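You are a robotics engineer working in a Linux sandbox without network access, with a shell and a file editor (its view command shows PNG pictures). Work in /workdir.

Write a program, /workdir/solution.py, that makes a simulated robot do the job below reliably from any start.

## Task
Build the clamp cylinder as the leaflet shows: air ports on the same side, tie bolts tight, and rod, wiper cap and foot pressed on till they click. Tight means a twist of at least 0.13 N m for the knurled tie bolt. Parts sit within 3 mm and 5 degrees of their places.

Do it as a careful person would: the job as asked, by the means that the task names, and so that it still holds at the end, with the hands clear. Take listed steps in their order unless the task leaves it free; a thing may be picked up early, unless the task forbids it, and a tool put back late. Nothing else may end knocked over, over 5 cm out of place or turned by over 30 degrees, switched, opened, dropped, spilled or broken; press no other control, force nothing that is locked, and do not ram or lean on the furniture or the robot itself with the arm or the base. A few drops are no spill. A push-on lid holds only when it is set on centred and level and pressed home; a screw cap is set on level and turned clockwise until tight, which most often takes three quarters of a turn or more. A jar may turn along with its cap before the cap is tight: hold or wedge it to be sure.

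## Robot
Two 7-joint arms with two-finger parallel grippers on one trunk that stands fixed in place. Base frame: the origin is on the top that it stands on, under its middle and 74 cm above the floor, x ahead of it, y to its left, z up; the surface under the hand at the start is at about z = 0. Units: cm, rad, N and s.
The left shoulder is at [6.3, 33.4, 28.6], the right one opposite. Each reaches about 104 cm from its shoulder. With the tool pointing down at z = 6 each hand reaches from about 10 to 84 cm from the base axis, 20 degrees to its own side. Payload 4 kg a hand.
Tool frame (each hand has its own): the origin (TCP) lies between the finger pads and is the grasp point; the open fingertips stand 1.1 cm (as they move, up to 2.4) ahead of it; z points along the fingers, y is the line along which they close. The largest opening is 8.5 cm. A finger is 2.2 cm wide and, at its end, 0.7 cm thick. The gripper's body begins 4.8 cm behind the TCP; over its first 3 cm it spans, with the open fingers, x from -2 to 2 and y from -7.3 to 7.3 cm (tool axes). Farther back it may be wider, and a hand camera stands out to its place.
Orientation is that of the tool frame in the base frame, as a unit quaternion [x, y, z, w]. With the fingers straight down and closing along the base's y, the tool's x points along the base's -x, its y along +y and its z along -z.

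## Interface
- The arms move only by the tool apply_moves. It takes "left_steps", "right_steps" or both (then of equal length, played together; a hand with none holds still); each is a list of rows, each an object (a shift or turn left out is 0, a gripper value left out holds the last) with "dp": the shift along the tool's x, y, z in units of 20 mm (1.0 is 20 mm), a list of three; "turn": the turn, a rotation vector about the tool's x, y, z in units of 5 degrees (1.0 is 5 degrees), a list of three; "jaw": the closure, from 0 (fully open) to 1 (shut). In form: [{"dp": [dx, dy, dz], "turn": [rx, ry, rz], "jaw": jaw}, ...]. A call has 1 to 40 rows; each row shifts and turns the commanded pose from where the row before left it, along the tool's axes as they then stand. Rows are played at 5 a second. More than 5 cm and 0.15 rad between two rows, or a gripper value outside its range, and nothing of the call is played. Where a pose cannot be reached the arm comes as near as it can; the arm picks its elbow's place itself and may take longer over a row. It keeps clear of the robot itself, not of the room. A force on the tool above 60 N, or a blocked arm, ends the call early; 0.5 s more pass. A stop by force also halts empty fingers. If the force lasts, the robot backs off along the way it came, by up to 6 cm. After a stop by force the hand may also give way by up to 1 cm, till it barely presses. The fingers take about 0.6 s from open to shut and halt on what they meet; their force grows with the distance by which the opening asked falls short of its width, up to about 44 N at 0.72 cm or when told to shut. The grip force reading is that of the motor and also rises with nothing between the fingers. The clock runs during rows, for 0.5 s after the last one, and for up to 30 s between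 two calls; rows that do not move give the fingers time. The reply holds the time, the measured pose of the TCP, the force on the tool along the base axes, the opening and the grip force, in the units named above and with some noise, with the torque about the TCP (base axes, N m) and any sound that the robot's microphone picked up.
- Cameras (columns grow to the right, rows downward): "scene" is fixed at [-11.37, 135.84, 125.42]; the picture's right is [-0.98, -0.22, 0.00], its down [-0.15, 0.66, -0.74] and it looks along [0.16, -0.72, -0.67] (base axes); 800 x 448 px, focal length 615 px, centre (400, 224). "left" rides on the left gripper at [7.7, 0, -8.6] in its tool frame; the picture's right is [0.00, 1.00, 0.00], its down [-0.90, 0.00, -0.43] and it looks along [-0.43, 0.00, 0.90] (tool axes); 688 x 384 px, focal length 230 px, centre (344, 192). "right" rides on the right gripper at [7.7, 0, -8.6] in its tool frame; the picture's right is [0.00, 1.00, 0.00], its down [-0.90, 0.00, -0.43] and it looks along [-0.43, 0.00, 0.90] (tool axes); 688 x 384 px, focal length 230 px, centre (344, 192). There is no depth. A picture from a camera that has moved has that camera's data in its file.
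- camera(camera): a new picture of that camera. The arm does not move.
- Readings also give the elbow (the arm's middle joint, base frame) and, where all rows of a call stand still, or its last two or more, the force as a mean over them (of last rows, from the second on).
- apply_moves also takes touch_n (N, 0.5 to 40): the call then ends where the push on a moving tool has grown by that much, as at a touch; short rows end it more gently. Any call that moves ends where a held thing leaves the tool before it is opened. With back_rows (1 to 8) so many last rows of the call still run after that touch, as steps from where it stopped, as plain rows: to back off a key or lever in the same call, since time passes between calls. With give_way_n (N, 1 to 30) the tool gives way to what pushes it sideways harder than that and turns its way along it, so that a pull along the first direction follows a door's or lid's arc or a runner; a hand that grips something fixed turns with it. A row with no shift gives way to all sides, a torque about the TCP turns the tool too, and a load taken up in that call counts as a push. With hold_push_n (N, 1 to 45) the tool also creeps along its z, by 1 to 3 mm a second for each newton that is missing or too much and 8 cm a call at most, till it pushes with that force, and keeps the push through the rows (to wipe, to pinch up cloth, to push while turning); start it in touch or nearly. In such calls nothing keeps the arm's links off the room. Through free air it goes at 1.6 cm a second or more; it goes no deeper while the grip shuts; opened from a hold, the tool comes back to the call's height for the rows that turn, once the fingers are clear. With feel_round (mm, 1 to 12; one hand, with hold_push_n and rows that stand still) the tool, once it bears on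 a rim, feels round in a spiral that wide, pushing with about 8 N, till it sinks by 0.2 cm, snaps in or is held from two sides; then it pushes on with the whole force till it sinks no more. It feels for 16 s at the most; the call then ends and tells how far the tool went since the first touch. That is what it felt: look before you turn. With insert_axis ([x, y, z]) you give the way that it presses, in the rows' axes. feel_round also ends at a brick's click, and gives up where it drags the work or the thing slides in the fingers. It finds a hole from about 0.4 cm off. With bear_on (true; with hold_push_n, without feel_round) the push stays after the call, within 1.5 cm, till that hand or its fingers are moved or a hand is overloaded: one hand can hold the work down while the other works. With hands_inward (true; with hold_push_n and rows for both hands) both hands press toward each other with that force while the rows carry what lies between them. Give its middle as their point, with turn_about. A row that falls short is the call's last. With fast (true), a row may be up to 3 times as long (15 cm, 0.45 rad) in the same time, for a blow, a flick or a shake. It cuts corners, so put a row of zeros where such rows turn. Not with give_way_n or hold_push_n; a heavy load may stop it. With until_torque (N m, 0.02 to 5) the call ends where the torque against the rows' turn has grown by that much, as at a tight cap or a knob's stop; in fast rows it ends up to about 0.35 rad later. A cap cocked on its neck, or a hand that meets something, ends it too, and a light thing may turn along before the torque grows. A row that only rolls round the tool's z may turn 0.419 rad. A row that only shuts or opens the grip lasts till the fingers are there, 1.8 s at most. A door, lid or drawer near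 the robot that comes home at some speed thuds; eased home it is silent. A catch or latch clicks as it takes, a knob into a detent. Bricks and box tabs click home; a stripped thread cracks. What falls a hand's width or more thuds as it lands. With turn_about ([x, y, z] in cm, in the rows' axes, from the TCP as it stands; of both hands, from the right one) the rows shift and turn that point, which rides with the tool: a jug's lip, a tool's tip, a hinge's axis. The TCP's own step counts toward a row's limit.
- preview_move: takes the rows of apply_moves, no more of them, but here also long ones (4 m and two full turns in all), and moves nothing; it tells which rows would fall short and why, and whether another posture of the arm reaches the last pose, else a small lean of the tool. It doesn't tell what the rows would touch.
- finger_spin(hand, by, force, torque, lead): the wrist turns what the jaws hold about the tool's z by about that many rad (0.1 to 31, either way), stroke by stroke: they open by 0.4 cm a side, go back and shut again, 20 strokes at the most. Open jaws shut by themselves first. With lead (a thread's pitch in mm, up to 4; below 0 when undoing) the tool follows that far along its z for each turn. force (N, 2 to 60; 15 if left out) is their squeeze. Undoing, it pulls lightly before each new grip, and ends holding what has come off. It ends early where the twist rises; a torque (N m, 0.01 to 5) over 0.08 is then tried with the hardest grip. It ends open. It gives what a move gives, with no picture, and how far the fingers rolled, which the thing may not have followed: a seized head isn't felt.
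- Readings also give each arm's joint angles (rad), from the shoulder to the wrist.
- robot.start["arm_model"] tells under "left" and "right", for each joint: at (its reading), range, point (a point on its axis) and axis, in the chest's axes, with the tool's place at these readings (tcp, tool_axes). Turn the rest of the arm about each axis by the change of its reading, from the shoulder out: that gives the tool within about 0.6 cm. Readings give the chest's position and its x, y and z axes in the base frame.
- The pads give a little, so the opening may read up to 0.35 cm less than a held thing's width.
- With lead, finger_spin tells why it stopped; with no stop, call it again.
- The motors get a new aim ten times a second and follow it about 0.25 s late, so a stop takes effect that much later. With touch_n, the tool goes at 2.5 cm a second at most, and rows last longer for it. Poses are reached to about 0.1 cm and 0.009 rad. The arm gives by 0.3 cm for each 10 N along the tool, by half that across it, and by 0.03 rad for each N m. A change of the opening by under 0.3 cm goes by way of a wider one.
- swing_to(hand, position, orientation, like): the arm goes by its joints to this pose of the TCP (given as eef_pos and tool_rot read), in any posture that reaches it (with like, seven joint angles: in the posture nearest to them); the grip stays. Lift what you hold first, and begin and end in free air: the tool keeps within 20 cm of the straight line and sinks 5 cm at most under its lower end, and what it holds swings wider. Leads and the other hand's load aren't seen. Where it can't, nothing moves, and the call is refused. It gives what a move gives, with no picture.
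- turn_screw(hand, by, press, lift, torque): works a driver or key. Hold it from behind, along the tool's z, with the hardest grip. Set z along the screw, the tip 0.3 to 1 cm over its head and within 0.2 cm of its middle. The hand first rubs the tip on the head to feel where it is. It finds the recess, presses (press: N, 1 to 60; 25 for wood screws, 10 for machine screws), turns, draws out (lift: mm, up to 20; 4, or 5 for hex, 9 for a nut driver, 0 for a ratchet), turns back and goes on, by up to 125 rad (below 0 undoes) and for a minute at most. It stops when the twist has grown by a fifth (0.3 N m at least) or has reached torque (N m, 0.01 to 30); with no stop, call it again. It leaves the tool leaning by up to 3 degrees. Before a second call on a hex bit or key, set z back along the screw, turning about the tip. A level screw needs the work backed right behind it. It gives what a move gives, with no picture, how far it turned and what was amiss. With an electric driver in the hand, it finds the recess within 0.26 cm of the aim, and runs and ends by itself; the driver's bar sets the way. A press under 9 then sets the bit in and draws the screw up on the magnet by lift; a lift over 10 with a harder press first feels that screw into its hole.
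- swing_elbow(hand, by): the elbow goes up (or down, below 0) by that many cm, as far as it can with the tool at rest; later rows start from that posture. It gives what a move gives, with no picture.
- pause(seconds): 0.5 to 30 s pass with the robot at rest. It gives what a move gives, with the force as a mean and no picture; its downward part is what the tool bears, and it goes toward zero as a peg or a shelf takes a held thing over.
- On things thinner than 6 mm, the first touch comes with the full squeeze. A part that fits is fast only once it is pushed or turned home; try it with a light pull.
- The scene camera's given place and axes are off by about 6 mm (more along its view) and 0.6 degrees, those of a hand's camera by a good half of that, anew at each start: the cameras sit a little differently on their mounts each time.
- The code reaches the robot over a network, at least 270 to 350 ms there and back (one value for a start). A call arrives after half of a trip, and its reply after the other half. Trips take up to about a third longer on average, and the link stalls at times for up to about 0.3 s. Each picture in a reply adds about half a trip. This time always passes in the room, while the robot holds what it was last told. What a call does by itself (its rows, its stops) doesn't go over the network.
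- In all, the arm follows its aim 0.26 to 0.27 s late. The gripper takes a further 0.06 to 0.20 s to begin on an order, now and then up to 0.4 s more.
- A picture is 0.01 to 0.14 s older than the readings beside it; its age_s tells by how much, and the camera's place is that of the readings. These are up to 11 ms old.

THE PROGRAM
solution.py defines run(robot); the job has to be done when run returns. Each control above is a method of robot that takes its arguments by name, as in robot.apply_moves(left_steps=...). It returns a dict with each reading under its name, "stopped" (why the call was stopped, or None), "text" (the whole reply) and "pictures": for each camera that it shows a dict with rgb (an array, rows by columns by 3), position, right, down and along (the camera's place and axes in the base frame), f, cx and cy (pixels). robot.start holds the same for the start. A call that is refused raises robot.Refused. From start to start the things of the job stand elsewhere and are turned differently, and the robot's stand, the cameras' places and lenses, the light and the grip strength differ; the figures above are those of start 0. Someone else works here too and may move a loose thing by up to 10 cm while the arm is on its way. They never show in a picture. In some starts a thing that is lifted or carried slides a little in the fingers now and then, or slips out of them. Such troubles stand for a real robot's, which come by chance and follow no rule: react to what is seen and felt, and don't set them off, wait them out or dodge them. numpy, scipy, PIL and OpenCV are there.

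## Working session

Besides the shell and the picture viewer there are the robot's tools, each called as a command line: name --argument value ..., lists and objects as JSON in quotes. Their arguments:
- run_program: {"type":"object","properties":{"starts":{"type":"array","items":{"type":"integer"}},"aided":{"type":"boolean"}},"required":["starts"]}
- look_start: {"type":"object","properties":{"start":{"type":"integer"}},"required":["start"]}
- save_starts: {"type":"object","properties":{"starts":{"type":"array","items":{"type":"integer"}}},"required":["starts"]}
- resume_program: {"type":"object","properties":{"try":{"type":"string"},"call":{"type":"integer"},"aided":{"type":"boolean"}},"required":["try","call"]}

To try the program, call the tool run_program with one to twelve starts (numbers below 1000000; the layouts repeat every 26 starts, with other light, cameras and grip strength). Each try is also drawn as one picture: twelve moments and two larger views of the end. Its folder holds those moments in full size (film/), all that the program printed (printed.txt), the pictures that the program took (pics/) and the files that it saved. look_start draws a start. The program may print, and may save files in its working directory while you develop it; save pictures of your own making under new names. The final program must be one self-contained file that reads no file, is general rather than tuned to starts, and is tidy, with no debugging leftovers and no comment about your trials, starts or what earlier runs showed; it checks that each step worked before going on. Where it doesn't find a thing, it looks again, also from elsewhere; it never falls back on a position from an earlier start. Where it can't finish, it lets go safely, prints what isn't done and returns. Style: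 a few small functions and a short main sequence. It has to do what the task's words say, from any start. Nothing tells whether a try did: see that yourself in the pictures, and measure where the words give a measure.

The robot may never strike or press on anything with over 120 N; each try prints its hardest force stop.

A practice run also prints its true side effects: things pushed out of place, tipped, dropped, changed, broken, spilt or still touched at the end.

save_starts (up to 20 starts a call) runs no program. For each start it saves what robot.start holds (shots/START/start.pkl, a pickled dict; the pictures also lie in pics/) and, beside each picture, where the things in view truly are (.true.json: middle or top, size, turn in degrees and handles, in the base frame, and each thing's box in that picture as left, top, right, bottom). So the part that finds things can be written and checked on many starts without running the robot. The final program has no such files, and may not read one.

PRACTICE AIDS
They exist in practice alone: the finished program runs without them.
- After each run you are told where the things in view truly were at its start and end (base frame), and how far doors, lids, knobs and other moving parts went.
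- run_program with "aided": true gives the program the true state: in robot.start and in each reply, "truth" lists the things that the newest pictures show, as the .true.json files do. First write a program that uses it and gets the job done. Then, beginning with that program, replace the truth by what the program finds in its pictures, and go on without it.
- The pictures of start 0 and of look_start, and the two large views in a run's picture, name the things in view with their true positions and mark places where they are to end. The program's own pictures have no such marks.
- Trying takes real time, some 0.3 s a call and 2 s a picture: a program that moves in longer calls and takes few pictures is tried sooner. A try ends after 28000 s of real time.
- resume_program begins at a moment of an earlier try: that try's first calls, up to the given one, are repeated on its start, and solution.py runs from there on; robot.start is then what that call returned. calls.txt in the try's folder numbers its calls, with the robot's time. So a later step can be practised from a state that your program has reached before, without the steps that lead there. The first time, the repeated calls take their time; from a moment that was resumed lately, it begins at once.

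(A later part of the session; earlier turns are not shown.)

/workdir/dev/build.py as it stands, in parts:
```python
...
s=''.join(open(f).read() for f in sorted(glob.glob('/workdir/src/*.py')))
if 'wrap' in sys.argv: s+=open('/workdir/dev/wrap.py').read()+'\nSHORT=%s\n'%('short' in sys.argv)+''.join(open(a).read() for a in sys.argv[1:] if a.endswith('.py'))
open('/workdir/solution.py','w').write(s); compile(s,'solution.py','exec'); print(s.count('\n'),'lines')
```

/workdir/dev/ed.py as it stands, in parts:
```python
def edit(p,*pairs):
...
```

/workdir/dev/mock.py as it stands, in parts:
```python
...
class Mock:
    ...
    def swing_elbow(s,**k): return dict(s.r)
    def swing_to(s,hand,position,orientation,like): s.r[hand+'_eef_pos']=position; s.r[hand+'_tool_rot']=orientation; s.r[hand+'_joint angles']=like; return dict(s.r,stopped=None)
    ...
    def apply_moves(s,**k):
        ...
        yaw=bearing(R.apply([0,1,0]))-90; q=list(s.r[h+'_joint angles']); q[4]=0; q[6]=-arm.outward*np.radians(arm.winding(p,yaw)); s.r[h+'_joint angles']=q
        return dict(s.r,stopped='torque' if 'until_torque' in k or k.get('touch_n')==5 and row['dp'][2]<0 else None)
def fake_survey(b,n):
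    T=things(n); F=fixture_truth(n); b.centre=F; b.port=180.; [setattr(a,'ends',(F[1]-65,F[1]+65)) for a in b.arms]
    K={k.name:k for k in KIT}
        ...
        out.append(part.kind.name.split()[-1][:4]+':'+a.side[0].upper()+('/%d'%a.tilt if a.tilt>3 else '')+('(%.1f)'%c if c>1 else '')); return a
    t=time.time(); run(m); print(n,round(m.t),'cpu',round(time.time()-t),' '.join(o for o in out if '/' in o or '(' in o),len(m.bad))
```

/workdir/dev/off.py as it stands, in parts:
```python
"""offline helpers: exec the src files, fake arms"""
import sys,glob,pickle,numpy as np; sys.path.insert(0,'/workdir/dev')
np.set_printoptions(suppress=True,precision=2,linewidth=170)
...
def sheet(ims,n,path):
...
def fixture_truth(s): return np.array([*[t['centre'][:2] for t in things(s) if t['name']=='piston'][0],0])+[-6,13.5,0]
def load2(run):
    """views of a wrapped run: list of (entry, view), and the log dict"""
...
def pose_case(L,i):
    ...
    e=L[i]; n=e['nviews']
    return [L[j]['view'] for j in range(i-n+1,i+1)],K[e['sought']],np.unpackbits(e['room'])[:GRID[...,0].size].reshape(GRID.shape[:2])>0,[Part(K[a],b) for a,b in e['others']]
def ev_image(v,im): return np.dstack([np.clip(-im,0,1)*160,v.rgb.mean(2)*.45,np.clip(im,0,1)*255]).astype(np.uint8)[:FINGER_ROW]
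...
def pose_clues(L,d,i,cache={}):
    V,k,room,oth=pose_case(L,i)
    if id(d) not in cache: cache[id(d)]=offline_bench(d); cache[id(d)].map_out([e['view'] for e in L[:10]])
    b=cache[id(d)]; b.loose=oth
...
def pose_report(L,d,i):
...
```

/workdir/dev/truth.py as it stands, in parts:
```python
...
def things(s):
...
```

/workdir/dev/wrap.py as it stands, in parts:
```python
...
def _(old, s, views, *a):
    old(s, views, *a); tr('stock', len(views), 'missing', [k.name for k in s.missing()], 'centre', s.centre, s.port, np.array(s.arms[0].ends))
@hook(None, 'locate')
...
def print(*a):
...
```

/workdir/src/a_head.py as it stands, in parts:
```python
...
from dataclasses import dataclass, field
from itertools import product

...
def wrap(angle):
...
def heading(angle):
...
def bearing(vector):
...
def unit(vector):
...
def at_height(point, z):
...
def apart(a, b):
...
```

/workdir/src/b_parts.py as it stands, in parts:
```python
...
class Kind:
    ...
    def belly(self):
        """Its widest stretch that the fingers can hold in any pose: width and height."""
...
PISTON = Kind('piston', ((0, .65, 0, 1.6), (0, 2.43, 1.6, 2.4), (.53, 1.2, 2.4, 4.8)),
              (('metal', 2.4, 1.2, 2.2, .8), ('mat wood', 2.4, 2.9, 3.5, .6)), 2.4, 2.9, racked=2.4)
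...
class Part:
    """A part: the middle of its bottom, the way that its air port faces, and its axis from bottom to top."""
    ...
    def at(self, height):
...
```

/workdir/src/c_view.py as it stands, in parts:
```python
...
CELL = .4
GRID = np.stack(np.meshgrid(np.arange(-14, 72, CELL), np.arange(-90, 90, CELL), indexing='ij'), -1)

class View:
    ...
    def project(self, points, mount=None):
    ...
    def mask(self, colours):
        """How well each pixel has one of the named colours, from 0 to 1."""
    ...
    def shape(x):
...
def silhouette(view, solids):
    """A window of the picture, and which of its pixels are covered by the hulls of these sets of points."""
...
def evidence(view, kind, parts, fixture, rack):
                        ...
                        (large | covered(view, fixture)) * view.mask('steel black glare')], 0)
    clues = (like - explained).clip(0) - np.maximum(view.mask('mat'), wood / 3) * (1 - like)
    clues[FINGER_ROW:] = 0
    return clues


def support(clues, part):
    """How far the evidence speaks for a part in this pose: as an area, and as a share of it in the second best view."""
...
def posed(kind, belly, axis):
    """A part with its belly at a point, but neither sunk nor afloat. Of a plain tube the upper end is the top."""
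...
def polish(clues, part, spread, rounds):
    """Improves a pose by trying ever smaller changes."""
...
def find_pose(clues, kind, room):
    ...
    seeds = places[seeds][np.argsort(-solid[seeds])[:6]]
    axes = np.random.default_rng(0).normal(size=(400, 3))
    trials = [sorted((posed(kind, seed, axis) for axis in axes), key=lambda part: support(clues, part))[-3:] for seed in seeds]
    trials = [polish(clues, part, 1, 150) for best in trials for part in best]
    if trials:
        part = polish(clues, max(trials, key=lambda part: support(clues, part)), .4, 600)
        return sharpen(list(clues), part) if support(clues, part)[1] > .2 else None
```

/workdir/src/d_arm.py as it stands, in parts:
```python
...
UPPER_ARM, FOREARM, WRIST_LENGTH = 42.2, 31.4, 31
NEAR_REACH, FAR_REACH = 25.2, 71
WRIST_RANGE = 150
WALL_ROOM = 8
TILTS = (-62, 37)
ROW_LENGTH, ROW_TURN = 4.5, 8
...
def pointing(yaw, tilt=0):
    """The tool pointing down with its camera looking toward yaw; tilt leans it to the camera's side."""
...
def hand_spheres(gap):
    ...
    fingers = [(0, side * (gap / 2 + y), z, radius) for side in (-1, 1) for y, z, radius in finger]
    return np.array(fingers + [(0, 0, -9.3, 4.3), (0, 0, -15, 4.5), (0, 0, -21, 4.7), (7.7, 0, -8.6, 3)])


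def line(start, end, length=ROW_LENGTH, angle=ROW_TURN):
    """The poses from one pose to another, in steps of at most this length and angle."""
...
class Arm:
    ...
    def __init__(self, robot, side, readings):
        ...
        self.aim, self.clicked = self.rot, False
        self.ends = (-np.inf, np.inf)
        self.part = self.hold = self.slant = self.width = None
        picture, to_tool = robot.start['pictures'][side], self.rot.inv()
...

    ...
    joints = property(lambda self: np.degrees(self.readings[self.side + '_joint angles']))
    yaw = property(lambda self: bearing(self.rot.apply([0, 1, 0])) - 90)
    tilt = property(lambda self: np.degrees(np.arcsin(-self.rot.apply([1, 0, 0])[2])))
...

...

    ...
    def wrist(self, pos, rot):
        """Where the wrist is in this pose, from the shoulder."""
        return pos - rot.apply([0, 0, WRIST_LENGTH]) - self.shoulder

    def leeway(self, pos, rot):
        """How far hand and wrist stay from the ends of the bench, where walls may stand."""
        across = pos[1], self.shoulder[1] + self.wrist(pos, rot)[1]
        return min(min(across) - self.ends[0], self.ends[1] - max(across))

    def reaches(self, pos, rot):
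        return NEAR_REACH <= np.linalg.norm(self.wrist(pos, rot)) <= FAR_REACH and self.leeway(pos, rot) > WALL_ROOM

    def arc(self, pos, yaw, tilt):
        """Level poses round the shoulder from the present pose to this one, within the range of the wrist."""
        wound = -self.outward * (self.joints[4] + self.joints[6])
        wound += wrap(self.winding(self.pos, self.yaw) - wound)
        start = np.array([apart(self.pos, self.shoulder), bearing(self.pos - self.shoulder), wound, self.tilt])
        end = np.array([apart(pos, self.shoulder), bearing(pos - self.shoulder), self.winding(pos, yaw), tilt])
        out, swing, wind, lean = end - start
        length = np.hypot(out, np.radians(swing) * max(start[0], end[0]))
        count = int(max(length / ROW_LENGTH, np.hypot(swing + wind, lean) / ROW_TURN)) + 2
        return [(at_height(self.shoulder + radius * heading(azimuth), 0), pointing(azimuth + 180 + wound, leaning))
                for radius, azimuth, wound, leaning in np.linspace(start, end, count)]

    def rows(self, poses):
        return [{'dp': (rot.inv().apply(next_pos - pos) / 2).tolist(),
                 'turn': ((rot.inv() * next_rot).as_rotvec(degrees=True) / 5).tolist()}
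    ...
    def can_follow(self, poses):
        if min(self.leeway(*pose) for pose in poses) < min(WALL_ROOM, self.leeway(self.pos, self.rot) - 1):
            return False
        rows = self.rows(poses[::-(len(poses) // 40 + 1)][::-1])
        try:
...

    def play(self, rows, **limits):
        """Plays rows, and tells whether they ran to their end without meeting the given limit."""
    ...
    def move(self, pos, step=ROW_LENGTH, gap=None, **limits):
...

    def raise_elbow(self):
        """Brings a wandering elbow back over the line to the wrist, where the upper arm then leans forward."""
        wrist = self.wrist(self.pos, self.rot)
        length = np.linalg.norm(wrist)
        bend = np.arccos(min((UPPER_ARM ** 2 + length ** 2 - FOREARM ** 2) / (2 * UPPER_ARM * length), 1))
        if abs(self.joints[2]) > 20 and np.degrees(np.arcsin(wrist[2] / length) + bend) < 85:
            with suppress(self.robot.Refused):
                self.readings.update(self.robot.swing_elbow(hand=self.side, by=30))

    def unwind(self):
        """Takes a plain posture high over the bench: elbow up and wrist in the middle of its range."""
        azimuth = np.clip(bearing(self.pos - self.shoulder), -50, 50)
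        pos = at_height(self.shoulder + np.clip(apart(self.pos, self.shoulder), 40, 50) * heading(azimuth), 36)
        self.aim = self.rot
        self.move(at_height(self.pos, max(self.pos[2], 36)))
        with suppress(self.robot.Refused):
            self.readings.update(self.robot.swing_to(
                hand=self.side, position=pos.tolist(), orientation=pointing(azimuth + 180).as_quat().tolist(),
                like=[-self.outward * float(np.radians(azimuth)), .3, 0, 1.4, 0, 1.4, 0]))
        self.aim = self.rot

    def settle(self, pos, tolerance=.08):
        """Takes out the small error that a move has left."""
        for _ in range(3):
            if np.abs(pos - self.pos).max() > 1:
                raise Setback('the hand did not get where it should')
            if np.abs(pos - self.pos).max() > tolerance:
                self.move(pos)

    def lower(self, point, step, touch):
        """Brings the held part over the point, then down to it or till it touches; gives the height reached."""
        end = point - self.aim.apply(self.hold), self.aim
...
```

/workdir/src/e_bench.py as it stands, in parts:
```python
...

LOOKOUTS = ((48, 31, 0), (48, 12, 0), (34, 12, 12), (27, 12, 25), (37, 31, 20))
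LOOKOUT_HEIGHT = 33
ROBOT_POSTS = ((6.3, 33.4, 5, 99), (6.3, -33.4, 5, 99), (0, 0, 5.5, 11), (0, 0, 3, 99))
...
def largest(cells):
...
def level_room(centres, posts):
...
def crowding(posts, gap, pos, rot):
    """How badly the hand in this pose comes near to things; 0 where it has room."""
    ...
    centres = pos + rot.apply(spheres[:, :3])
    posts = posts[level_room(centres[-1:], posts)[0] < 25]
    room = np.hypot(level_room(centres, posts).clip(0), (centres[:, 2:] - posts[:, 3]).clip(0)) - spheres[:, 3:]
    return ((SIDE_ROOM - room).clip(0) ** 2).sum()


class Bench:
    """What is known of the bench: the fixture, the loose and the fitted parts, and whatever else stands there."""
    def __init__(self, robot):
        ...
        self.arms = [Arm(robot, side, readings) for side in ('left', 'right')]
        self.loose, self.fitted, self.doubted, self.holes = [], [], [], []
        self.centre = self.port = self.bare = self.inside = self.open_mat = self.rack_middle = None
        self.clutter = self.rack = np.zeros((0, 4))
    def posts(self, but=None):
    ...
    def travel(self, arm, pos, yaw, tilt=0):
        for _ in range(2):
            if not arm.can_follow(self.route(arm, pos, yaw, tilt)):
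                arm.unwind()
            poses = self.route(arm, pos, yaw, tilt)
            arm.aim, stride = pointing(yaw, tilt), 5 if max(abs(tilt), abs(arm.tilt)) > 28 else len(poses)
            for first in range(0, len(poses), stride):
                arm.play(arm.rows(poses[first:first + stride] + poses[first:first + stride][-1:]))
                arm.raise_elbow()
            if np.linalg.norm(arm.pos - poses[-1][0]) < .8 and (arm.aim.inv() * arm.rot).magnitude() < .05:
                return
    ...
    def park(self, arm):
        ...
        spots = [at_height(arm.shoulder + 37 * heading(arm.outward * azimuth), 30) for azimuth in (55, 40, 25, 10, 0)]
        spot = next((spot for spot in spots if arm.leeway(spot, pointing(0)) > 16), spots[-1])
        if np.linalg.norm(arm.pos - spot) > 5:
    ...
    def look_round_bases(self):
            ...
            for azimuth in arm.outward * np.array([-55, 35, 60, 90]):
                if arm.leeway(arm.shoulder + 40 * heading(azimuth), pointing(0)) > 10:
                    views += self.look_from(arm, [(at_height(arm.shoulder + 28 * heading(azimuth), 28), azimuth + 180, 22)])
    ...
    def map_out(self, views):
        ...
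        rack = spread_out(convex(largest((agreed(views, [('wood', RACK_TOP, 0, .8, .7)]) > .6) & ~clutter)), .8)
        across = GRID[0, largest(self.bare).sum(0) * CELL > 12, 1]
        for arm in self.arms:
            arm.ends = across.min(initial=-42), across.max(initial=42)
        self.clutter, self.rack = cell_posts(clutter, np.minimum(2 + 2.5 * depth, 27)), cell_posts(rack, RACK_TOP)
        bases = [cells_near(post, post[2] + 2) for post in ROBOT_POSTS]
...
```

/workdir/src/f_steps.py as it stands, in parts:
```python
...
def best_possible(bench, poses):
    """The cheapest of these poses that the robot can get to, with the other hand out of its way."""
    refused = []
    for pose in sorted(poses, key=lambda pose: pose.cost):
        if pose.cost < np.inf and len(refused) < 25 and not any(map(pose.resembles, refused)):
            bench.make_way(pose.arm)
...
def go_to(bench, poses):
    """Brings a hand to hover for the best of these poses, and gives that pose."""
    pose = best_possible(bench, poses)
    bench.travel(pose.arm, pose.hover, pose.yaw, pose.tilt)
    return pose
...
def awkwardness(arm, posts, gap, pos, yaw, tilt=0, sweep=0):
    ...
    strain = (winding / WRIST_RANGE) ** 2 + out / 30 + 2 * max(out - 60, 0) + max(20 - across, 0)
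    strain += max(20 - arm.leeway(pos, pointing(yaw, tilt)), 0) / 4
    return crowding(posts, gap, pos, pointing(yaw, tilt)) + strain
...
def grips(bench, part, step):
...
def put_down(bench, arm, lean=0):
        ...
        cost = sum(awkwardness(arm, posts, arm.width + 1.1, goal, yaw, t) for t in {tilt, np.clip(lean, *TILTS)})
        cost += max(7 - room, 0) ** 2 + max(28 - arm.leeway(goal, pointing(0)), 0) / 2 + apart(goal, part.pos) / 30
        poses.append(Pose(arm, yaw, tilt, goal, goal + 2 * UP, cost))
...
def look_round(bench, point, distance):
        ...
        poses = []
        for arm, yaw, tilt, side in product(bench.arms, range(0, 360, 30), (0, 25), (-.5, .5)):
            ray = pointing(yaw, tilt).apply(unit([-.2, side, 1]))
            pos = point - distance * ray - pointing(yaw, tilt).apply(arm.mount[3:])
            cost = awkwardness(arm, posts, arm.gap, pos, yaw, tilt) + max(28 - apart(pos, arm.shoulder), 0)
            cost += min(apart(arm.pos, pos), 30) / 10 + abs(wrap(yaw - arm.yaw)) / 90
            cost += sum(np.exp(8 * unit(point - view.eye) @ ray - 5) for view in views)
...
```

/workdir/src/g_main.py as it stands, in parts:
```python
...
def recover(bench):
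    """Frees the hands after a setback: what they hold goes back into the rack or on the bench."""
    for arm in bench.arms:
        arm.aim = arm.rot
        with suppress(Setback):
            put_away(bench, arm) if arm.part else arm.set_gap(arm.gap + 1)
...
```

View /workdir/tmp/o.png

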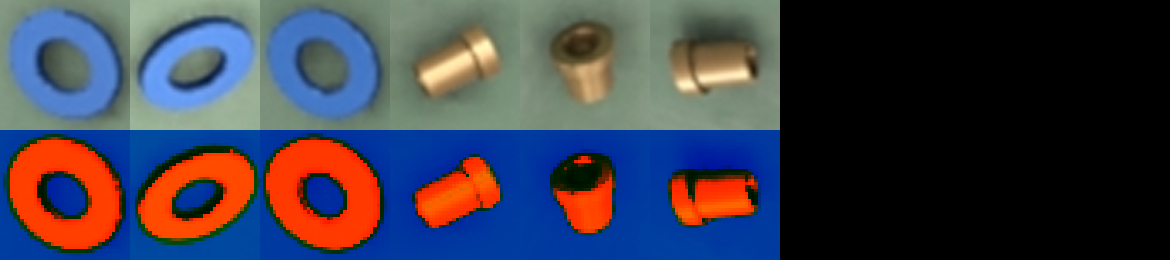

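```bash
cd /workdir; cp -r src old/src_018; cat dev/ed.py; cat dev/slip.py; cat > tmp/e1.py <<'E'
import sys; sys.path.insert(0,'/workdir/dev')
from ed import *
edit('/workdir/src/d_arm.py',
("WALL_ROOM = 8\n","WALL_ROOM = 7\n"),
("        self.ends = (-np.inf, np.inf)\n","        self.edges = (-np.inf, np.inf, np.inf)\n"),
("""    yaw = property(""","""    elbow = property(lambda self: np.array(self.readings[self.side + '_elbow']))
    tangled = property(lambda self: np.abs(self.joints[[2, 4]]).max() > 100)
    yaw = property("""),
('''        """Where the wrist is in this pose, from the shoulder."""
        return pos - rot.apply([0, 0, WRIST_LENGTH]) - self.shoulder

    def leeway(self, pos, rot):
        """How far hand and wrist stay from the ends of the bench, where walls may stand."""
        across = pos[1], self.shoulder[1] + self.wrist(pos, rot)[1]
        return min(min(across) - self.ends[0], self.ends[1] - max(across))

    def reaches(self, pos, rot):
        return NEAR_REACH <= np.linalg.norm(self.wrist(pos, rot)) <= FAR_REACH and self.leeway(pos, rot) > WALL_ROOM
''','''        """Where the wrist is in this pose, from the shoulder."""
        return pos - rot.apply([0, 0, WRIST_LENGTH]) - self.shoulder

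    def rise(self, pos, rot):
        """How steeply the upper arm stands in this pose with the elbow up; over 90 it leans back."""
        wrist = self.wrist(pos, rot)
        length = np.linalg.norm(wrist)
        bend = np.arccos(min((UPPER_ARM ** 2 + length ** 2 - FOREARM ** 2) / (2 * UPPER_ARM * length), 1))
        return np.degrees(np.arcsin(wrist[2] / length) + bend)

    def skeleton(self, pos, rot):
        """Where TCP, camera, wrist and elbow are in this pose with the elbow up."""
        wrist, rise = self.wrist(pos, rot), heading(self.rise(pos, rot))
        elbow = UPPER_ARM * at_height(rise[0] * heading(bearing(wrist)), rise[1])
        return pos, pos + rot.apply(self.mount[3:]), self.shoulder + wrist, self.shoulder + elbow

    def leeway(self, *points):
        """How far these points stay from the right, left and far edges of the bench, where walls may stand."""
        right, left, far = self.edges
        return min(min(y - right, left - y, far - x) for x, y, _ in points)

    def reaches(self, pos, rot):
        near_enough = NEAR_REACH <= np.linalg.norm(self.wrist(pos, rot)) <= FAR_REACH
        return near_enough and self.leeway(*self.skeleton(pos, rot)) > WALL_ROOM
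'''),
('''        return [(at_height(self.shoulder + radius * heading(azimuth), 0), pointing(azimuth + 180 + wound, leaning))
                for radius, azimuth, wound, leaning in np.linspace(start, end, count)]
''','''        radii, azimuths, winds, tilts = np.linspace(start, end, count).T
        overhang = WRIST_LENGTH * np.sin(np.radians(tilts)) * np.cos(np.radians(winds))
        radii += (np.linspace(*overhang[[0, -1]], count) - overhang).clip(0)
        return [(at_height(self.shoulder + radius * heading(azimuth), 0), pointing(azimuth + 180 + wound, leaning))
                for radius, azimuth, wound, leaning in zip(radii, azimuths, winds, tilts)]
'''),
('''        if min(self.leeway(*pose) for pose in poses) < min(WALL_ROOM, self.leeway(self.pos, self.rot) - 1):
            return False
''','''        now, *ahead = (self.leeway(*self.skeleton(*pose)) for pose in [(self.pos, self.rot)] + poses)
        if min(ahead) < min(WALL_ROOM, now) - 1:
            return False
'''))
s=open('/workdir/src/d_arm.py').read()
a=s.index('    def raise_elbow'); b=s.index('    def settle')
s=s[:a]+'''    def raise_elbow(self):
        """Brings a wandering elbow back over the line from the shoulder to the wrist."""
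        astray = np.linalg.norm(self.elbow - self.skeleton(self.pos, self.rot)[-1]) > 9
        if astray or abs(self.joints[2]) > 20 and self.rise(self.pos, self.rot) < 85:
            with suppress(self.robot.Refused):
                self.readings.update(self.robot.swing_elbow(hand=self.side, by=30))

    def follow(self, poses):
        """Goes through the poses in strides so short that the elbow can't wander as far as a wall."""
        self.raise_elbow()
        while poses:
            stride = int(np.clip(self.leeway(self.elbow) / 3, 3, 15))
            self.play(self.rows(poses[:stride] + poses[:stride][-1:]))
            self.raise_elbow()
            poses = poses[stride:]

    def unwind(self):
        """Takes a plain posture high over the bench: elbow up and wrist in the middle of its range."""
        spots = [at_height(self.shoulder + 44 * heading(azimuth), 36) for azimuth in range(-50, 51, 10)]
        spot = min(spots, key=lambda spot: apart(spot, self.pos) + 3 * max(15 - self.leeway(spot), 0))
        self.aim, azimuth = self.rot, bearing(spot - self.shoulder)
        for z in 24, 36:
            above = at_height(self.pos, max(self.pos[2], z))
            self.follow(line((self.pos, self.rot), (above if z < 36 or self.reaches(above, self.aim) else spot, self.aim)))
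        with suppress(self.robot.Refused):
            self.readings.update(self.robot.swing_to(
                hand=self.side, position=spot.tolist(), orientation=pointing(azimuth + 180).as_quat().tolist(),
                like=[-self.outward * float(np.radians(azimuth)), .3, 0, 1.4, 0, 1.4, 0]))
        self.aim = self.rot

'''+s[b:]
s=s.replace('''        self.aim, azimuth = self.rot, bearing(spot - self.shoulder)
        for z in 24, 36:
            above = at_height(self.pos, max(self.pos[2], z))
            self.follow(line((self.pos, self.rot), (above if z < 36 or self.reaches(above, self.aim) else spot, self.aim)))
''','''        self.aim, azimuth = self.rot, bearing(spot - self.shoulder)
        low, high = (at_height(self.pos, max(self.pos[2], z)) for z in (24, 36))
        for corner in [high] if self.reaches(high, self.aim) else [low, spot]:
            self.move(corner)
''')
s=s.replace("(0, 0, -21, 4.7), (7.7, 0, -8.6, 3)])","(0, 0, -21, 4.7), (0, 0, -29, 5), (7.7, 0, -8.6, 3)])")
open('/workdir/src/d_arm.py','w').write(s)
edit('/workdir/src/c_view.py',("np.arange(-14, 72, CELL)","np.arange(-14, 80, CELL)"))
edit('/workdir/src/e_bench.py',
("LOOKOUTS = ((48, 31, 0), (48, 12, 0),","LOOKOUTS = ((48, 31, 0), (50, 31, -12), (48, 12, 0),"),
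("    posts = posts[level_room(centres[-1:], posts)[0] < 25]\n","    posts = posts[level_room(centres[-1:], posts)[0] < 32]\n"),
("self.loose, self.fitted, self.doubted, self.holes = [], [], [], []","self.loose, self.fitted, self.doubted, self.holes, self.failed = [], [], [], [], []"),
("self.open_mat = self.rack_middle = None","self.open_mat = self.rack_middle = self.pose = None"),
('''            if not arm.can_follow(self.route(arm, pos, yaw, tilt)):
                arm.unwind()
            poses = self.route(arm, pos, yaw, tilt)
            arm.aim, stride = pointing(yaw, tilt), 5 if max(abs(tilt), abs(arm.tilt)) > 28 else len(poses)
            for first in range(0, len(poses), stride):
                arm.play(arm.rows(poses[first:first + stride] + poses[first:first + stride][-1:]))
                arm.raise_elbow()
''','''            if arm.tangled and not arm.part or not arm.can_follow(self.route(arm, pos, yaw, tilt)):
                arm.unwind()
            poses, arm.aim = self.route(arm, pos, yaw, tilt), pointing(yaw, tilt)
            arm.follow(poses)
'''),
("arm.leeway(spot, pointing(0)) > 16","arm.leeway(spot) > 16"),
("arm.leeway(arm.shoulder + 40 * heading(azimuth), pointing(0)) > 10","arm.leeway(arm.shoulder + 40 * heading(azimuth)) > 10"),
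('''        across = GRID[0, largest(self.bare).sum(0) * CELL > 12, 1]
        for arm in self.arms:
            arm.ends = across.min(initial=-42), across.max(initial=42)
''','''        ahead, across = (GRID[..., axis].mean(1 - axis)[largest(self.bare).sum(1 - axis) * CELL > 12] for axis in (0, 1))
        for arm in self.arms:
            arm.edges = across.min(initial=-42), across.max(initial=42), ahead.max(initial=64)
'''))
edit('/workdir/src/f_steps.py',
('''    """The cheapest of these poses that the robot can get to, with the other hand out of its way."""
    refused = []
    for pose in sorted(poses, key=lambda pose: pose.cost):
''','''    """The cheapest of these poses that the robot can get to; those like one that has failed cost more."""
    refused = []
    for pose in sorted(poses, key=lambda pose: pose.cost + 15 * sum(map(pose.resembles, bench.failed))):
'''),
('''    pose = best_possible(bench, poses)
    bench.travel''','''    bench.pose = pose = best_possible(bench, poses)
    bench.travel'''),
("max(20 - arm.leeway(pos, pointing(yaw, tilt)), 0) / 4","max(20 - arm.leeway(pos, arm.shoulder + arm.wrist(pos, pointing(yaw, tilt))), 0) / 4"),
("max(28 - arm.leeway(goal, pointing(0)), 0) / 2","max(28 - arm.leeway(goal), 0) / 2"),
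('''        for arm, yaw, tilt, side in product(bench.arms, range(0, 360, 30), (0, 25), (-.5, .5)):
            ray = pointing(yaw, tilt).apply(unit([-.2, side, 1]))
            pos = point - distance * ray - pointing(yaw, tilt).apply(arm.mount[3:])
            cost = awkwardness(arm, posts, arm.gap, pos, yaw, tilt) + max(28 - apart(pos, arm.shoulder), 0)
''','''        for arm, turn, tilt, side in product(bench.arms, range(90, 271, 30), (0, 25), (-.5, .5)):
            rot = pointing(yaw := bearing(point - arm.shoulder) + turn, tilt)
            ray = rot.apply(unit([-.2, side, 1]))
            pos = point - distance * ray - rot.apply(arm.mount[3:])
            cost = awkwardness(arm, posts, arm.gap, pos, yaw, tilt) + max(arm.rise(pos, rot) - 80, 0)
'''))
edit('/workdir/src/g_main.py',
('''on the bench."""
    for arm in bench.arms:
''','''on the bench."""
    bench.failed += [bench.pose] if bench.pose else []
    for arm in bench.arms:
'''))
edit('/workdir/dev/wrap.py',("np.array(s.arms[0].ends)","np.array(s.arms[0].edges)"))
edit('/workdir/dev/mock.py',("setattr(a,'ends',(F[1]-65,F[1]+65))","setattr(a,'edges',(F[1]-65,F[1]+65,72))"),
("        return dict(s.r,stopped='torque'","        s.r[h+'_elbow']=arm.skeleton(p,R)[-1]; q[2]=0; s.low=min(getattr(s,'low',99),arm.leeway(s.r[h+'_elbow']))\n        return dict(s.r,stopped='torque'"),
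("len(m.bad))","len(m.bad),round(m.low))"))
E
python3 tmp/e1.py; sed -n 1,5p dev/data.py | cut -c1-150; python3 - <<'E'
import sys; sys.path.insert(0,'/workdir/dev')
exec(open('/workdir/dev/off.py').read())
print([ (n,fixture_truth(n)[:2].round().astype(int).tolist(), round(max(t['centre'][0] for t in things(n) if t['name'] in K))) for n in range(26)])
E
```

```text
def edit(p,*pairs):
    s=open(p).read()
    for a,b in pairs:
        assert s.count(a)==1,(p,s.count(a),a)
        s=s.replace(a,b)
    open(p,'w').write(s)
def between(p,a,b):
    s=open(p).read(); i=s.index(a); return s[i:s.index(b,i)] if b else s[i:]

# ---- artificial drops
_KEYS = %KEYS%
@hook(None, 'find_pose')
def _(old, views, kind, room):
    others = [o for o in _G['bench'].loose + _G['bench'].fitted if not o.unsure]
    t = _time.process_time(); p = old(views, kind, room); _LOG[-1]['found'] = p and (kind.name, p.pos, p.axis); _LOG[-1]['nviews'] = len(views)
    _LOG[-1]['others'] = [(o.kind.name, o.pos) for o in others]; _LOG[-1]['room'] = np.packbits(room); _LOG[-1]['sought'] = kind.name
    if p:
        c = p.at(kind.height / 2); T = _truth(kind.name, c)
        tr('  pose', kind.name, len(views), c, 'tilt', round(np.degrees(np.arccos(p.axis[2])), 1), 'az', round(bearing(p.axis)), 'TRUE', T and (np.array(T['centre']) - c, T['tilt']), 'cpu', round(_time.process_time() - t))
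    else: tr('  pose', kind.name, len(views), None)
    return p
@hook(None, 'go_to')
def _(old, bench, poses):
    import sys
    p = old(bench, poses); who = sys._getframe(2).f_code.co_name
    if who != 'approach': tr('   go', who, p.arm.side, round(p.yaw), round(p.tilt), p.goal, 'cost', round(p.cost, 1))
    return p

@hook(None, 'pick_up')
def _(old, bench, part, step):
    arm = old(bench, part, step); start = arm.robot.start
    plan = min(_KEYS.items(), key=lambda kv: np.abs(np.array(kv[0]) - (start['left_eef_pos'] + start['right_eef_pos'])).sum())[1]
    name = next((n for n in plan if globals()[n.rstrip('!')] is part.kind), None)
    if name:
        plan.remove(name); rng = np.random.default_rng(int(arm.readings['time'] * 10)); v = [*rng.normal(0, .15, 2).tolist(), 0]
        if name.endswith('!'): arm.aim = pointing(arm.yaw, arm.tilt - 45); arm.move(arm.pos)
        tr('INJECT', name)
        arm.play([{'dp': v}, {'jaw': jaw(arm.width + .5), 'dp': v}, {'dp': v}, {'dp': v}, {'jaw': 1}, {}, {}, {}, {}])
    return arm
import pickle,glob,json,numpy as np,sys
sys.path.insert(0,'/workdir/dev')
from truth import things
def shots():
    """yield (start,name,hand,picture,readings,truth)"""
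[(0, [31, 10], 48), (1, [31, 5], 52), (2, [31, 10], 49), (3, [31, 10], 40), (4, [31, 20], 42), (5, [31, 10], 49), (6, [31, 0], 54), (7, [31, 0], 56), (8, [31, 10], 45), (9, [31, 5], 51), (10, [31, 10], 50), (11, [31, 10], 38), (12, [26, 15], 36), (13, [26, 5], 44), (14, [31, 10], 45), (15, [26, -5], 46), (16, [31, -10], 54), (17, [31, 15], 52), (18, [31, 15], 46), (19, [26, -5], 34), (20, [31, 5], 51), (21, [26, 15], 45), (22, [31, -10], 48), (23, [31, 10], 45), (24, [31, 0], 53), (25, [31, 0], 54)]
```

```bash
cd /workdir; python3 - <<'E'
import sys; sys.path.insert(0,'/workdir/dev')
from ed import *
edit('/workdir/dev/off.py',("np.unpackbits(e['room'])[:GRID[...,0].size].reshape(GRID.shape[:2])>0","np.r_[np.unpackbits(e['room']),np.zeros(20000)][:GRID[...,0].size].reshape(GRID.shape[:2])>0"),
("cache[id(d)].map_out([e['view'] for e in L[:10]])","cache[id(d)].map_out([e['view'] for e in L[:12] if e['tag']=='look_from' and e['pos'][2]>30])"))
E
cat > tmp/t2.py <<'E'
exec(open('/workdir/dev/off.py').read())
import time
keep=[]
for run in sys.argv[2:]:
    L,d=load2(run); keep.append(d); seen=0
    for i,e in enumerate(L):
        if 'nviews' in e and any(w in e['sought'] for w in sys.argv[1].split(',')):
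            print(run[-2:],end=' '); pose_report(L,d,i)
E
time (python3 tmp/t2.py seal,bush,boot 018_start24 018_start19 & python3 dev/mock.py 4 12 17 19 21 | cut -c1-150; wait)
```

```text
24 27 blue piston seal 3 None
24 44 blue piston seal 3 d [-0.03 -0.06 -0.03] tilt 0.6 0 share 0.62 t 3
24 47 blue piston seal 6 d [-0.02 -0.07 -0.04] tilt 1.0 0 share 0.62 t 4
24 74 bronze bush 3 d [ 0.07  0.18 -0.46] tilt 104.4 83 share 0.32 t 4
24 77 bronze bush 6 d [-0.12  0.14 -0.45] tilt 103.8 83 share 0.56 t 5
24 80 bronze bush 3 d [ 0.05  0.16 -0.35] tilt 100.0 83 share 0.51 t 4
24 83 bronze bush 6 d [-0.15  0.12 -0.86] tilt 138.9 83 share 0.51 t 6
24 86 bronze bush 3 d [0.   0.01 0.03] tilt 82.4 83 share 0.66 t 3
24 89 bronze bush 6 d [-0.08  0.25 -0.36] tilt 100.6 83 share 0.54 t 5
24 92 bronze bush 3 d [-0.13  0.28 -0.4 ] tilt 102.2 83 share 0.48 t 3
24 95 bronze bush 6 d [ 0.01  0.09 -0.2 ] tilt 94.2 83 share 0.65 t 6
24 98 bronze bush 3 d [-0.18  0.05 -0.71] tilt 163.3 83 share 0.63 t 3
24 101 bronze bush 6 d [-0.24 -0.02 -0.76] tilt 159.6 83 share 0.66 t 6
19 88 dust boot 3 d [0.03 0.   0.03] tilt 87.5 90 share 0.25 t 3
done
4 1059 cpu 21 pist:L(109.6) ring:L/25 plat:L/31 rod:L(3.9) buff:L/25 bolt:R(1.5) 0 12
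done
12 1078 cpu 20 pist:L(111.1) seal:L/9 ring:L/25 bush:L/25 bolt:R(1.5) bolt:R(1.5) boot:L(11.0) 0 17
done
17 1079 cpu 21 pist:L(111.6) seal:L/9 plat:L/18 rod:L(1.1) cap:L/9(1.5) bush:L(10.0) bolt:R(1.5) 0 17
done
19 1123 cpu 17 pist:R(99.9) seal:L(2.8) ring:L/18 buff:L/31 barr:L/9 bolt:R(1.5) foot:R/9 0 20
done
21 1093 cpu 16 buff:L(4.9) pist:L(111.1) seal:L/18 ring:L/31(9.4) buff:R(9.0) bolt:R(1.5) bolt:R(1.5) 2 17
real	1m36.784s
user	2m32.054s
sys	0m1.378s
```

```bash
cd /workdir; cat > tmp/t3.py <<'E'
exec(open('/workdir/dev/mock.py').read().split("if __name__")[0])
m=Mock(4); b=Bench(m); m.bench=b; fake_survey(b,4)
part=[p for p in b.loose if p.kind is PISTON][0]
P=sorted(grips(b,part,INSIDE[1]),key=lambda p:p.cost)[:3]
for p in P: print(p.arm.side,p.yaw,p.cost)
p=P[0]; posts=np.vstack([b.posts(but=part),ROBOT_POSTS])
print(crowding(b.rack,4,p.goal,pointing(p.yaw)),crowding(b.clutter,4,p.goal,pointing(p.yaw)),[(q.kind.name,crowding(np.array(q.posts),4,p.goal,pointing(p.yaw)).round(1)) for q in b.loose if q is not part and crowding(np.array(q.posts),4,p.goal,pointing(p.yaw))>0])
E
python3 tmp/t3.py; grep -h "locate piston [lr]" runs/01[568]*/trace.txt | cut -c1-70
```

```text
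left 140 5.714625186118641
left 230 5.974004421498123
left 240 5.980497672550004
2.2067144473104072 0.0 [('piston rod', np.float64(0.0))]
  174.3   locate piston right -50 0 True [ 37.   -23.47   2.4 ] moved 
  312.6   locate piston rod right -130 0 True [ 37.01 -30.35   2.6 ] m
  159.6   locate piston right -140 0 True [ 31.98 -18.47   2.4 ] moved
  305.3   locate piston rod right -210 0 True [ 31.95 -25.25   2.6 ] m
  197.1   locate piston left -220 0 True [32.01  1.51  2.4 ] moved 0.1
  378.4   locate piston rod left -240 0 True [32.01 -5.23  2.6 ] moved
  169.7   locate piston right -50 0 True [ 36.97 -23.47   2.4 ] moved 
  327.1   locate piston rod right -220 0 True [ 36.95 -30.27   2.6 ] m
  176.8   locate piston left -220 0 True [37.03  6.52  2.4 ] moved 0.3
  408.8   locate piston rod left -180 0 True [36.92 -0.32  2.6 ] moved
  161.3   locate piston right -110 0 True [37.02 -8.47  2.4 ] moved 0.
  303.7   locate piston rod right -190 0 True [ 36.92 -15.26   2.6 ] m
  202.5   locate piston right -110 0 True [ 37.02 -23.49   2.4 ] moved
  349.6   locate piston rod right -160 0 True [ 36.96 -30.36   2.6 ] m
  227.2   locate piston left -210 1 True [36.97 -3.52  2.4 ] moved 0.2
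  377.4   locate piston rod left -230 0 True [ 36.97 -10.27   2.6 ] mo
  189.1   locate piston right -140 0 True [36.98 -8.51  2.4 ] moved 0.
  347.9   locate piston rod right -190 0 True [ 36.91 -15.3    2.6 ] m
  214.4   locate piston right -130 0 True [37.   -3.51  2.4 ] moved 0.
  393.8   locate piston rod left -200 0 True [ 36.94 -10.32   2.6 ] mo
  179.4   locate piston left -220 0 True [36.99  1.58  2.4 ] moved 0.2
  357.7   locate piston rod left -200 0 True [36.91 -5.23  2.6 ] moved
  211.1   locate piston right -140 0 True [ 32.01 -18.48   2.4 ] moved
  283.3   locate piston right -130 0 True [ 32.02 -18.44   2.4 ] moved
  456.8   locate piston rod right -210 0 True [ 31.94 -25.34   2.6 ] m
  220.8   locate piston left -220 0 True [32.01  1.52  2.4 ] moved 0.1
  392.0   locate piston rod left -240 0 True [31.91 -5.26  2.6 ] moved
  209.6   locate piston right -130 0 True [ 36.99 -13.46   2.4 ] moved
  596.4   locate piston rod right -150 0 True [ 36.93 -20.32   2.6 ] m
```

```bash
cd /workdir; python3 - <<'E'
import sys; sys.path.insert(0,'/workdir/dev')
from ed import *
edit('/workdir/src/c_view.py',
('''    clues = (like - explained).clip(0) - np.maximum(view.mask('mat'), wood / 3) * (1 - like)
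''','''    bare = np.maximum(view.mask('mat'), wood / 3) * ~ndimage.binary_fill_holes(like > .5)
    clues = (like - explained).clip(0) - bare * (1 - like)
'''),
('''    trials = [polish(clues, part, 1, 150) for best in trials for part in best]
    if trials:
        part = polish(clues, max(trials, key=lambda part: support(clues, part)), .4, 600)
''','''    trials = sorted((polish(clues, part, 1, 150) for best in trials for part in best), key=score)[-3:]
    trials += [posed(kind, part.at(kind.height - kind.belly[1]), axis) for part in trials
               for axis in (-part.axis, at_height(-part.axis, 1e-3))]
    if trials:
        part = polish(clues, max((polish(clues, part, .6, 250) for part in trials), key=score), .3, 400)
'''),
('''    trials = [sorted((posed(kind, seed, axis) for axis in axes), key=lambda part: support(clues, part))[-3:] for seed in seeds]
''','''    trials = [sorted((posed(kind, seed, axis) for axis in axes), key=score)[-3:] for seed in seeds]
'''),
('''    axes = np.random.default_rng(0).normal(size=(400, 3))
''','''    axes, score = np.random.default_rng(0).normal(size=(400, 3)), partial(support, clues)
'''))
edit('/workdir/src/a_head.py',("from itertools import product","from functools import partial\nfrom itertools import product"))
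E
time (python3 tmp/t2.py seal,bush,boot,piston 018_start24 018_start19 > tmp/a.txt & python3 tmp/t2.py e,o 018_start17 017_start5 017_start6 018_start21 > tmp/b.txt; wait); cat tmp/a.txt tmp/b.txt | cut -c1-110
```

```text
24 27 blue piston seal 3 d [-0.02  0.   -0.07] tilt 1.6 0 share 0.73 t 8
24 44 blue piston seal 3 d [-0.03 -0.06 -0.03] tilt 0.7 0 share 0.69 t 6
24 47 blue piston seal 6 d [-0.02 -0.07 -0.05] tilt 1.1 0 share 0.75 t 11
24 74 bronze bush 3 d [-0.04  0.01 -0.03] tilt 79.3 83 share 0.52 t 7
24 77 bronze bush 6 d [0.01 0.02 0.03] tilt 81.9 83 share 0.7 t 12
24 80 bronze bush 3 d [ 0.03  0.08 -0.  ] tilt 80.4 83 share 0.57 t 7
24 83 bronze bush 6 d [ 0.08 -0.    0.01] tilt 83.4 83 share 0.84 t 12
24 86 bronze bush 3 d [0.   0.01 0.03] tilt 82.3 83 share 0.66 t 7
24 89 bronze bush 6 d [ 0.04 -0.    0.01] tilt 83.6 83 share 0.75 t 10
24 92 bronze bush 3 d [ 0.02  0.1  -0.01] tilt 84.6 83 share 0.62 t 7
24 95 bronze bush 6 d [0.04 0.06 0.01] tilt 83.7 83 share 0.76 t 13
24 98 bronze bush 3 d [0.04 0.07 0.01] tilt 83.4 83 share 0.67 t 8
24 101 bronze bush 6 d [-0.17  0.17 -0.48] tilt 105.6 83 share 0.53 t 14
19 24 piston 3 d [ 0.03 -0.07  0.04] tilt 0.3 0 share 0.86 t 10
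19 27 piston 6 d [ 0.01 -0.03  0.04] tilt 1.2 0 share 0.89 t 13
19 88 dust boot 3 d [-0.03  0.08 -0.07] tilt 82.0 90 share 0.28 t 5
17 41 cylinder barrel 3 d [ 0.01  0.05 -0.07] tilt 1.1 0 share 0.83 t 12
17 44 cylinder barrel 6 d [-0.03 -0.03 -0.02] tilt 0.1 0 share 0.9 t 13
17 57 knurled tie bolt 3 d [-0.08 -0.05 -0.1 ] tilt 88.5 87 share 0.82 t 17
17 60 knurled tie bolt 6 d [-0.11 -0.04 -0.08] tilt 88.3 87 share 0.85 t 17
t5 20 knurled tie bolt 3 d [0.06 0.07 0.02] tilt 0.3 0 share 0.53 t 15
t5 27 knurled tie bolt 3 d [ 0.09 -0.01 -0.08] tilt 88.2 87 share 0.87 t 14
t5 30 knurled tie bolt 6 d [ 0.01  0.04 -0.04] tilt 87.4 87 share 0.94 t 17
t5 33 knurled tie bolt 3 d [ 0.07 -0.02 -0.1 ] tilt 88.4 87 share 0.86 t 17
t5 36 knurled tie bolt 6 d [-0.05  0.01 -0.03] tilt 87.7 87 share 0.91 t 15
t5 40 bronze bush 3 d [ 0.03 -0.03 -0.03] tilt 1.1 0 share 0.38 t 7
t5 55 bronze bush 15 d [ 0.03 -0.04 -0.02] tilt 0.5 0 share 0.76 t 22
t5 70 bronze bush 15 d [ 0.04 -0.   -0.03] tilt 1.2 0 share 0.76 t 26
t5 85 bronze bush 15 d [ 0.02 -0.01 -0.03] tilt 0.9 0 share 0.61 t 22
t5 90 piston 3 d [ 0.1   0.06 -0.07] tilt 117.6 118 share 0.52 t 6
t5 93 piston 6 d [ 0.04  0.03 -0.07] tilt 117.4 118 share 0.95 t 13
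t5 96 piston 3 d [-0.04 -0.01 -0.05] tilt 40.2 41 share 0.81 t 9
t5 99 piston 6 d [-0.02  0.01 -0.04] tilt 40.6 41 share 0.9 t 10
t5 102 piston 3 d [ 0.01 -0.01  0.02] tilt 0.4 0 share 0.82 t 7
t5 105 piston 6 d [ 0.01 -0.01  0.03] tilt 0.7 0 share 0.87 t 13
t6 24 piston rod 3 d [ 0.25  0.02 -0.04] tilt 94.1 94 share 0.64 t 16
t6 27 piston rod 6 d [ 0.04 -0.01 -0.04] tilt 93.4 94 share 0.79 t 22
t6 30 piston rod 3 d [ 0.01 -0.03  0.02] tilt 0.5 0 share 0.31 t 15
t6 33 piston rod 6 None
t6 50 piston rod 3 d [-0.02 -0.04 -0.07] tilt 0.5 0 share 0.29 t 14
t6 53 piston rod 6 None
t6 58 clamp foot 3 d [-0.1   0.03 -0.02] tilt 177.8 180 share 0.8 t 7
t6 61 clamp foot 6 d [-0.08  0.02  0.03] tilt 179.1 180 share 0.8 t 9
t6 64 clamp foot 3 d [-0.11 -0.04  0.04] tilt 61.4 61 share 0.78 t 5
t6 67 clamp foot 6 d [-0.13 -0.02  0.06] tilt 60.7 61 share 0.94 t 9
t6 70 clamp foot 3 d [-0.02 -0.03  0.  ] tilt 63.2 61 share 0.92 t 4
t6 73 clamp foot 6 d [ 0.02 -0.02  0.06] tilt 61.0 61 share 0.97 t 7
t6 76 clamp foot 3 None
21 39 piston rod 3 d [ 0.13  0.   -0.07] tilt 90.1 91 share 0.42 t 12
21 42 piston rod 6 d [0.03 0.06 0.01] tilt 90.9 91 share 0.69 t 17
21 45 piston rod 3 d [ 0.02  0.08 -0.  ] tilt 93.7 94 share 0.62 t 12
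21 48 piston rod 3 d [-0.13 -0.12 -0.2 ] tilt 95.6 94 share 0.59 t 11
21 53 piston rod 3 d [ 0.04  0.07 -0.02] tilt 93.6 94 share 0.66 t 9
21 58 piston rod 3 d [-0.01  0.02 -0.03] tilt 93.4 94 share 0.65 t 12
21 63 piston rod 3 d [-0.    0.02 -0.09] tilt 92.8 94 share 0.66 t 11
real	7m50.569s
user	10m0.296s
sys	0m7.655s
```

```bash
cd /workdir; cat > tmp/t1.py <<'E'
exec(open('/workdir/dev/off.py').read())
L,d=load2('017_start6')
ims=[]
for i in (33,):
    clues,k,room=pose_clues(L,d,i)
    T=[t for j in range(i-L[i]['nviews']+1,i+1) for t in L[j]['truth'] if t['name']==k.name][0]
    c=np.array(T['centre']); p=Part(k,at_height(c,2.6)); print(c,[round(support({v:im,0*0:im} if 0 else {v:im},p)[0] if 0 else float((im[silhouette(v,p.rims)[0]]*silhouette(v,p.rims)[1]).sum()/silhouette(v,p.rims)[1].sum()),2) for v,im in clues.items()],support(clues,p))
    for v,im in list(clues.items())[-6:]:
        u=v.project(c); w=9*v.focal/np.linalg.norm(c-v.eye); px=190; kk=2*w/px
        M=np.float32([[kk,0,u[0]-w],[0,kk,u[1]-w]])
        a=cv2.warpAffine(v.rgb,M,(px,px),flags=cv2.WARP_INVERSE_MAP|cv2.INTER_CUBIC).clip(0,255).astype(np.uint8)[...,::-1]
        b=cv2.warpAffine(ev_image(v,im),M,(px,px),flags=cv2.WARP_INVERSE_MAP|cv2.INTER_NEAREST)
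        ims.append(np.vstack([a,b]))
sheet(ims,6,'tmp/o.png')
E
python3 tmp/t1.py
```

```text
[ 37.  -20.3  10.2] [0.32, 0.09, 0.59, 0.34, 0.0, nan] (np.float64(32.645556109222156), np.float64(0.3420511769106814))/workdir/tmp/t1.py:7: RuntimeWarning: invalid value encountered in divide
  c=np.array(T['centre']); p=Part(k,at_height(c,2.6)); print(c,[round(support({v:im,0*0:im} if 0 else {v:im},p)[0] if 0 else float((im[silhouette(v,p.rims)[0]]*silhouette(v,p.rims)[1]).sum()/silhouette(v,p.rims)[1].sum()),2) for v,im in clues.items()],support(clues,p))
```

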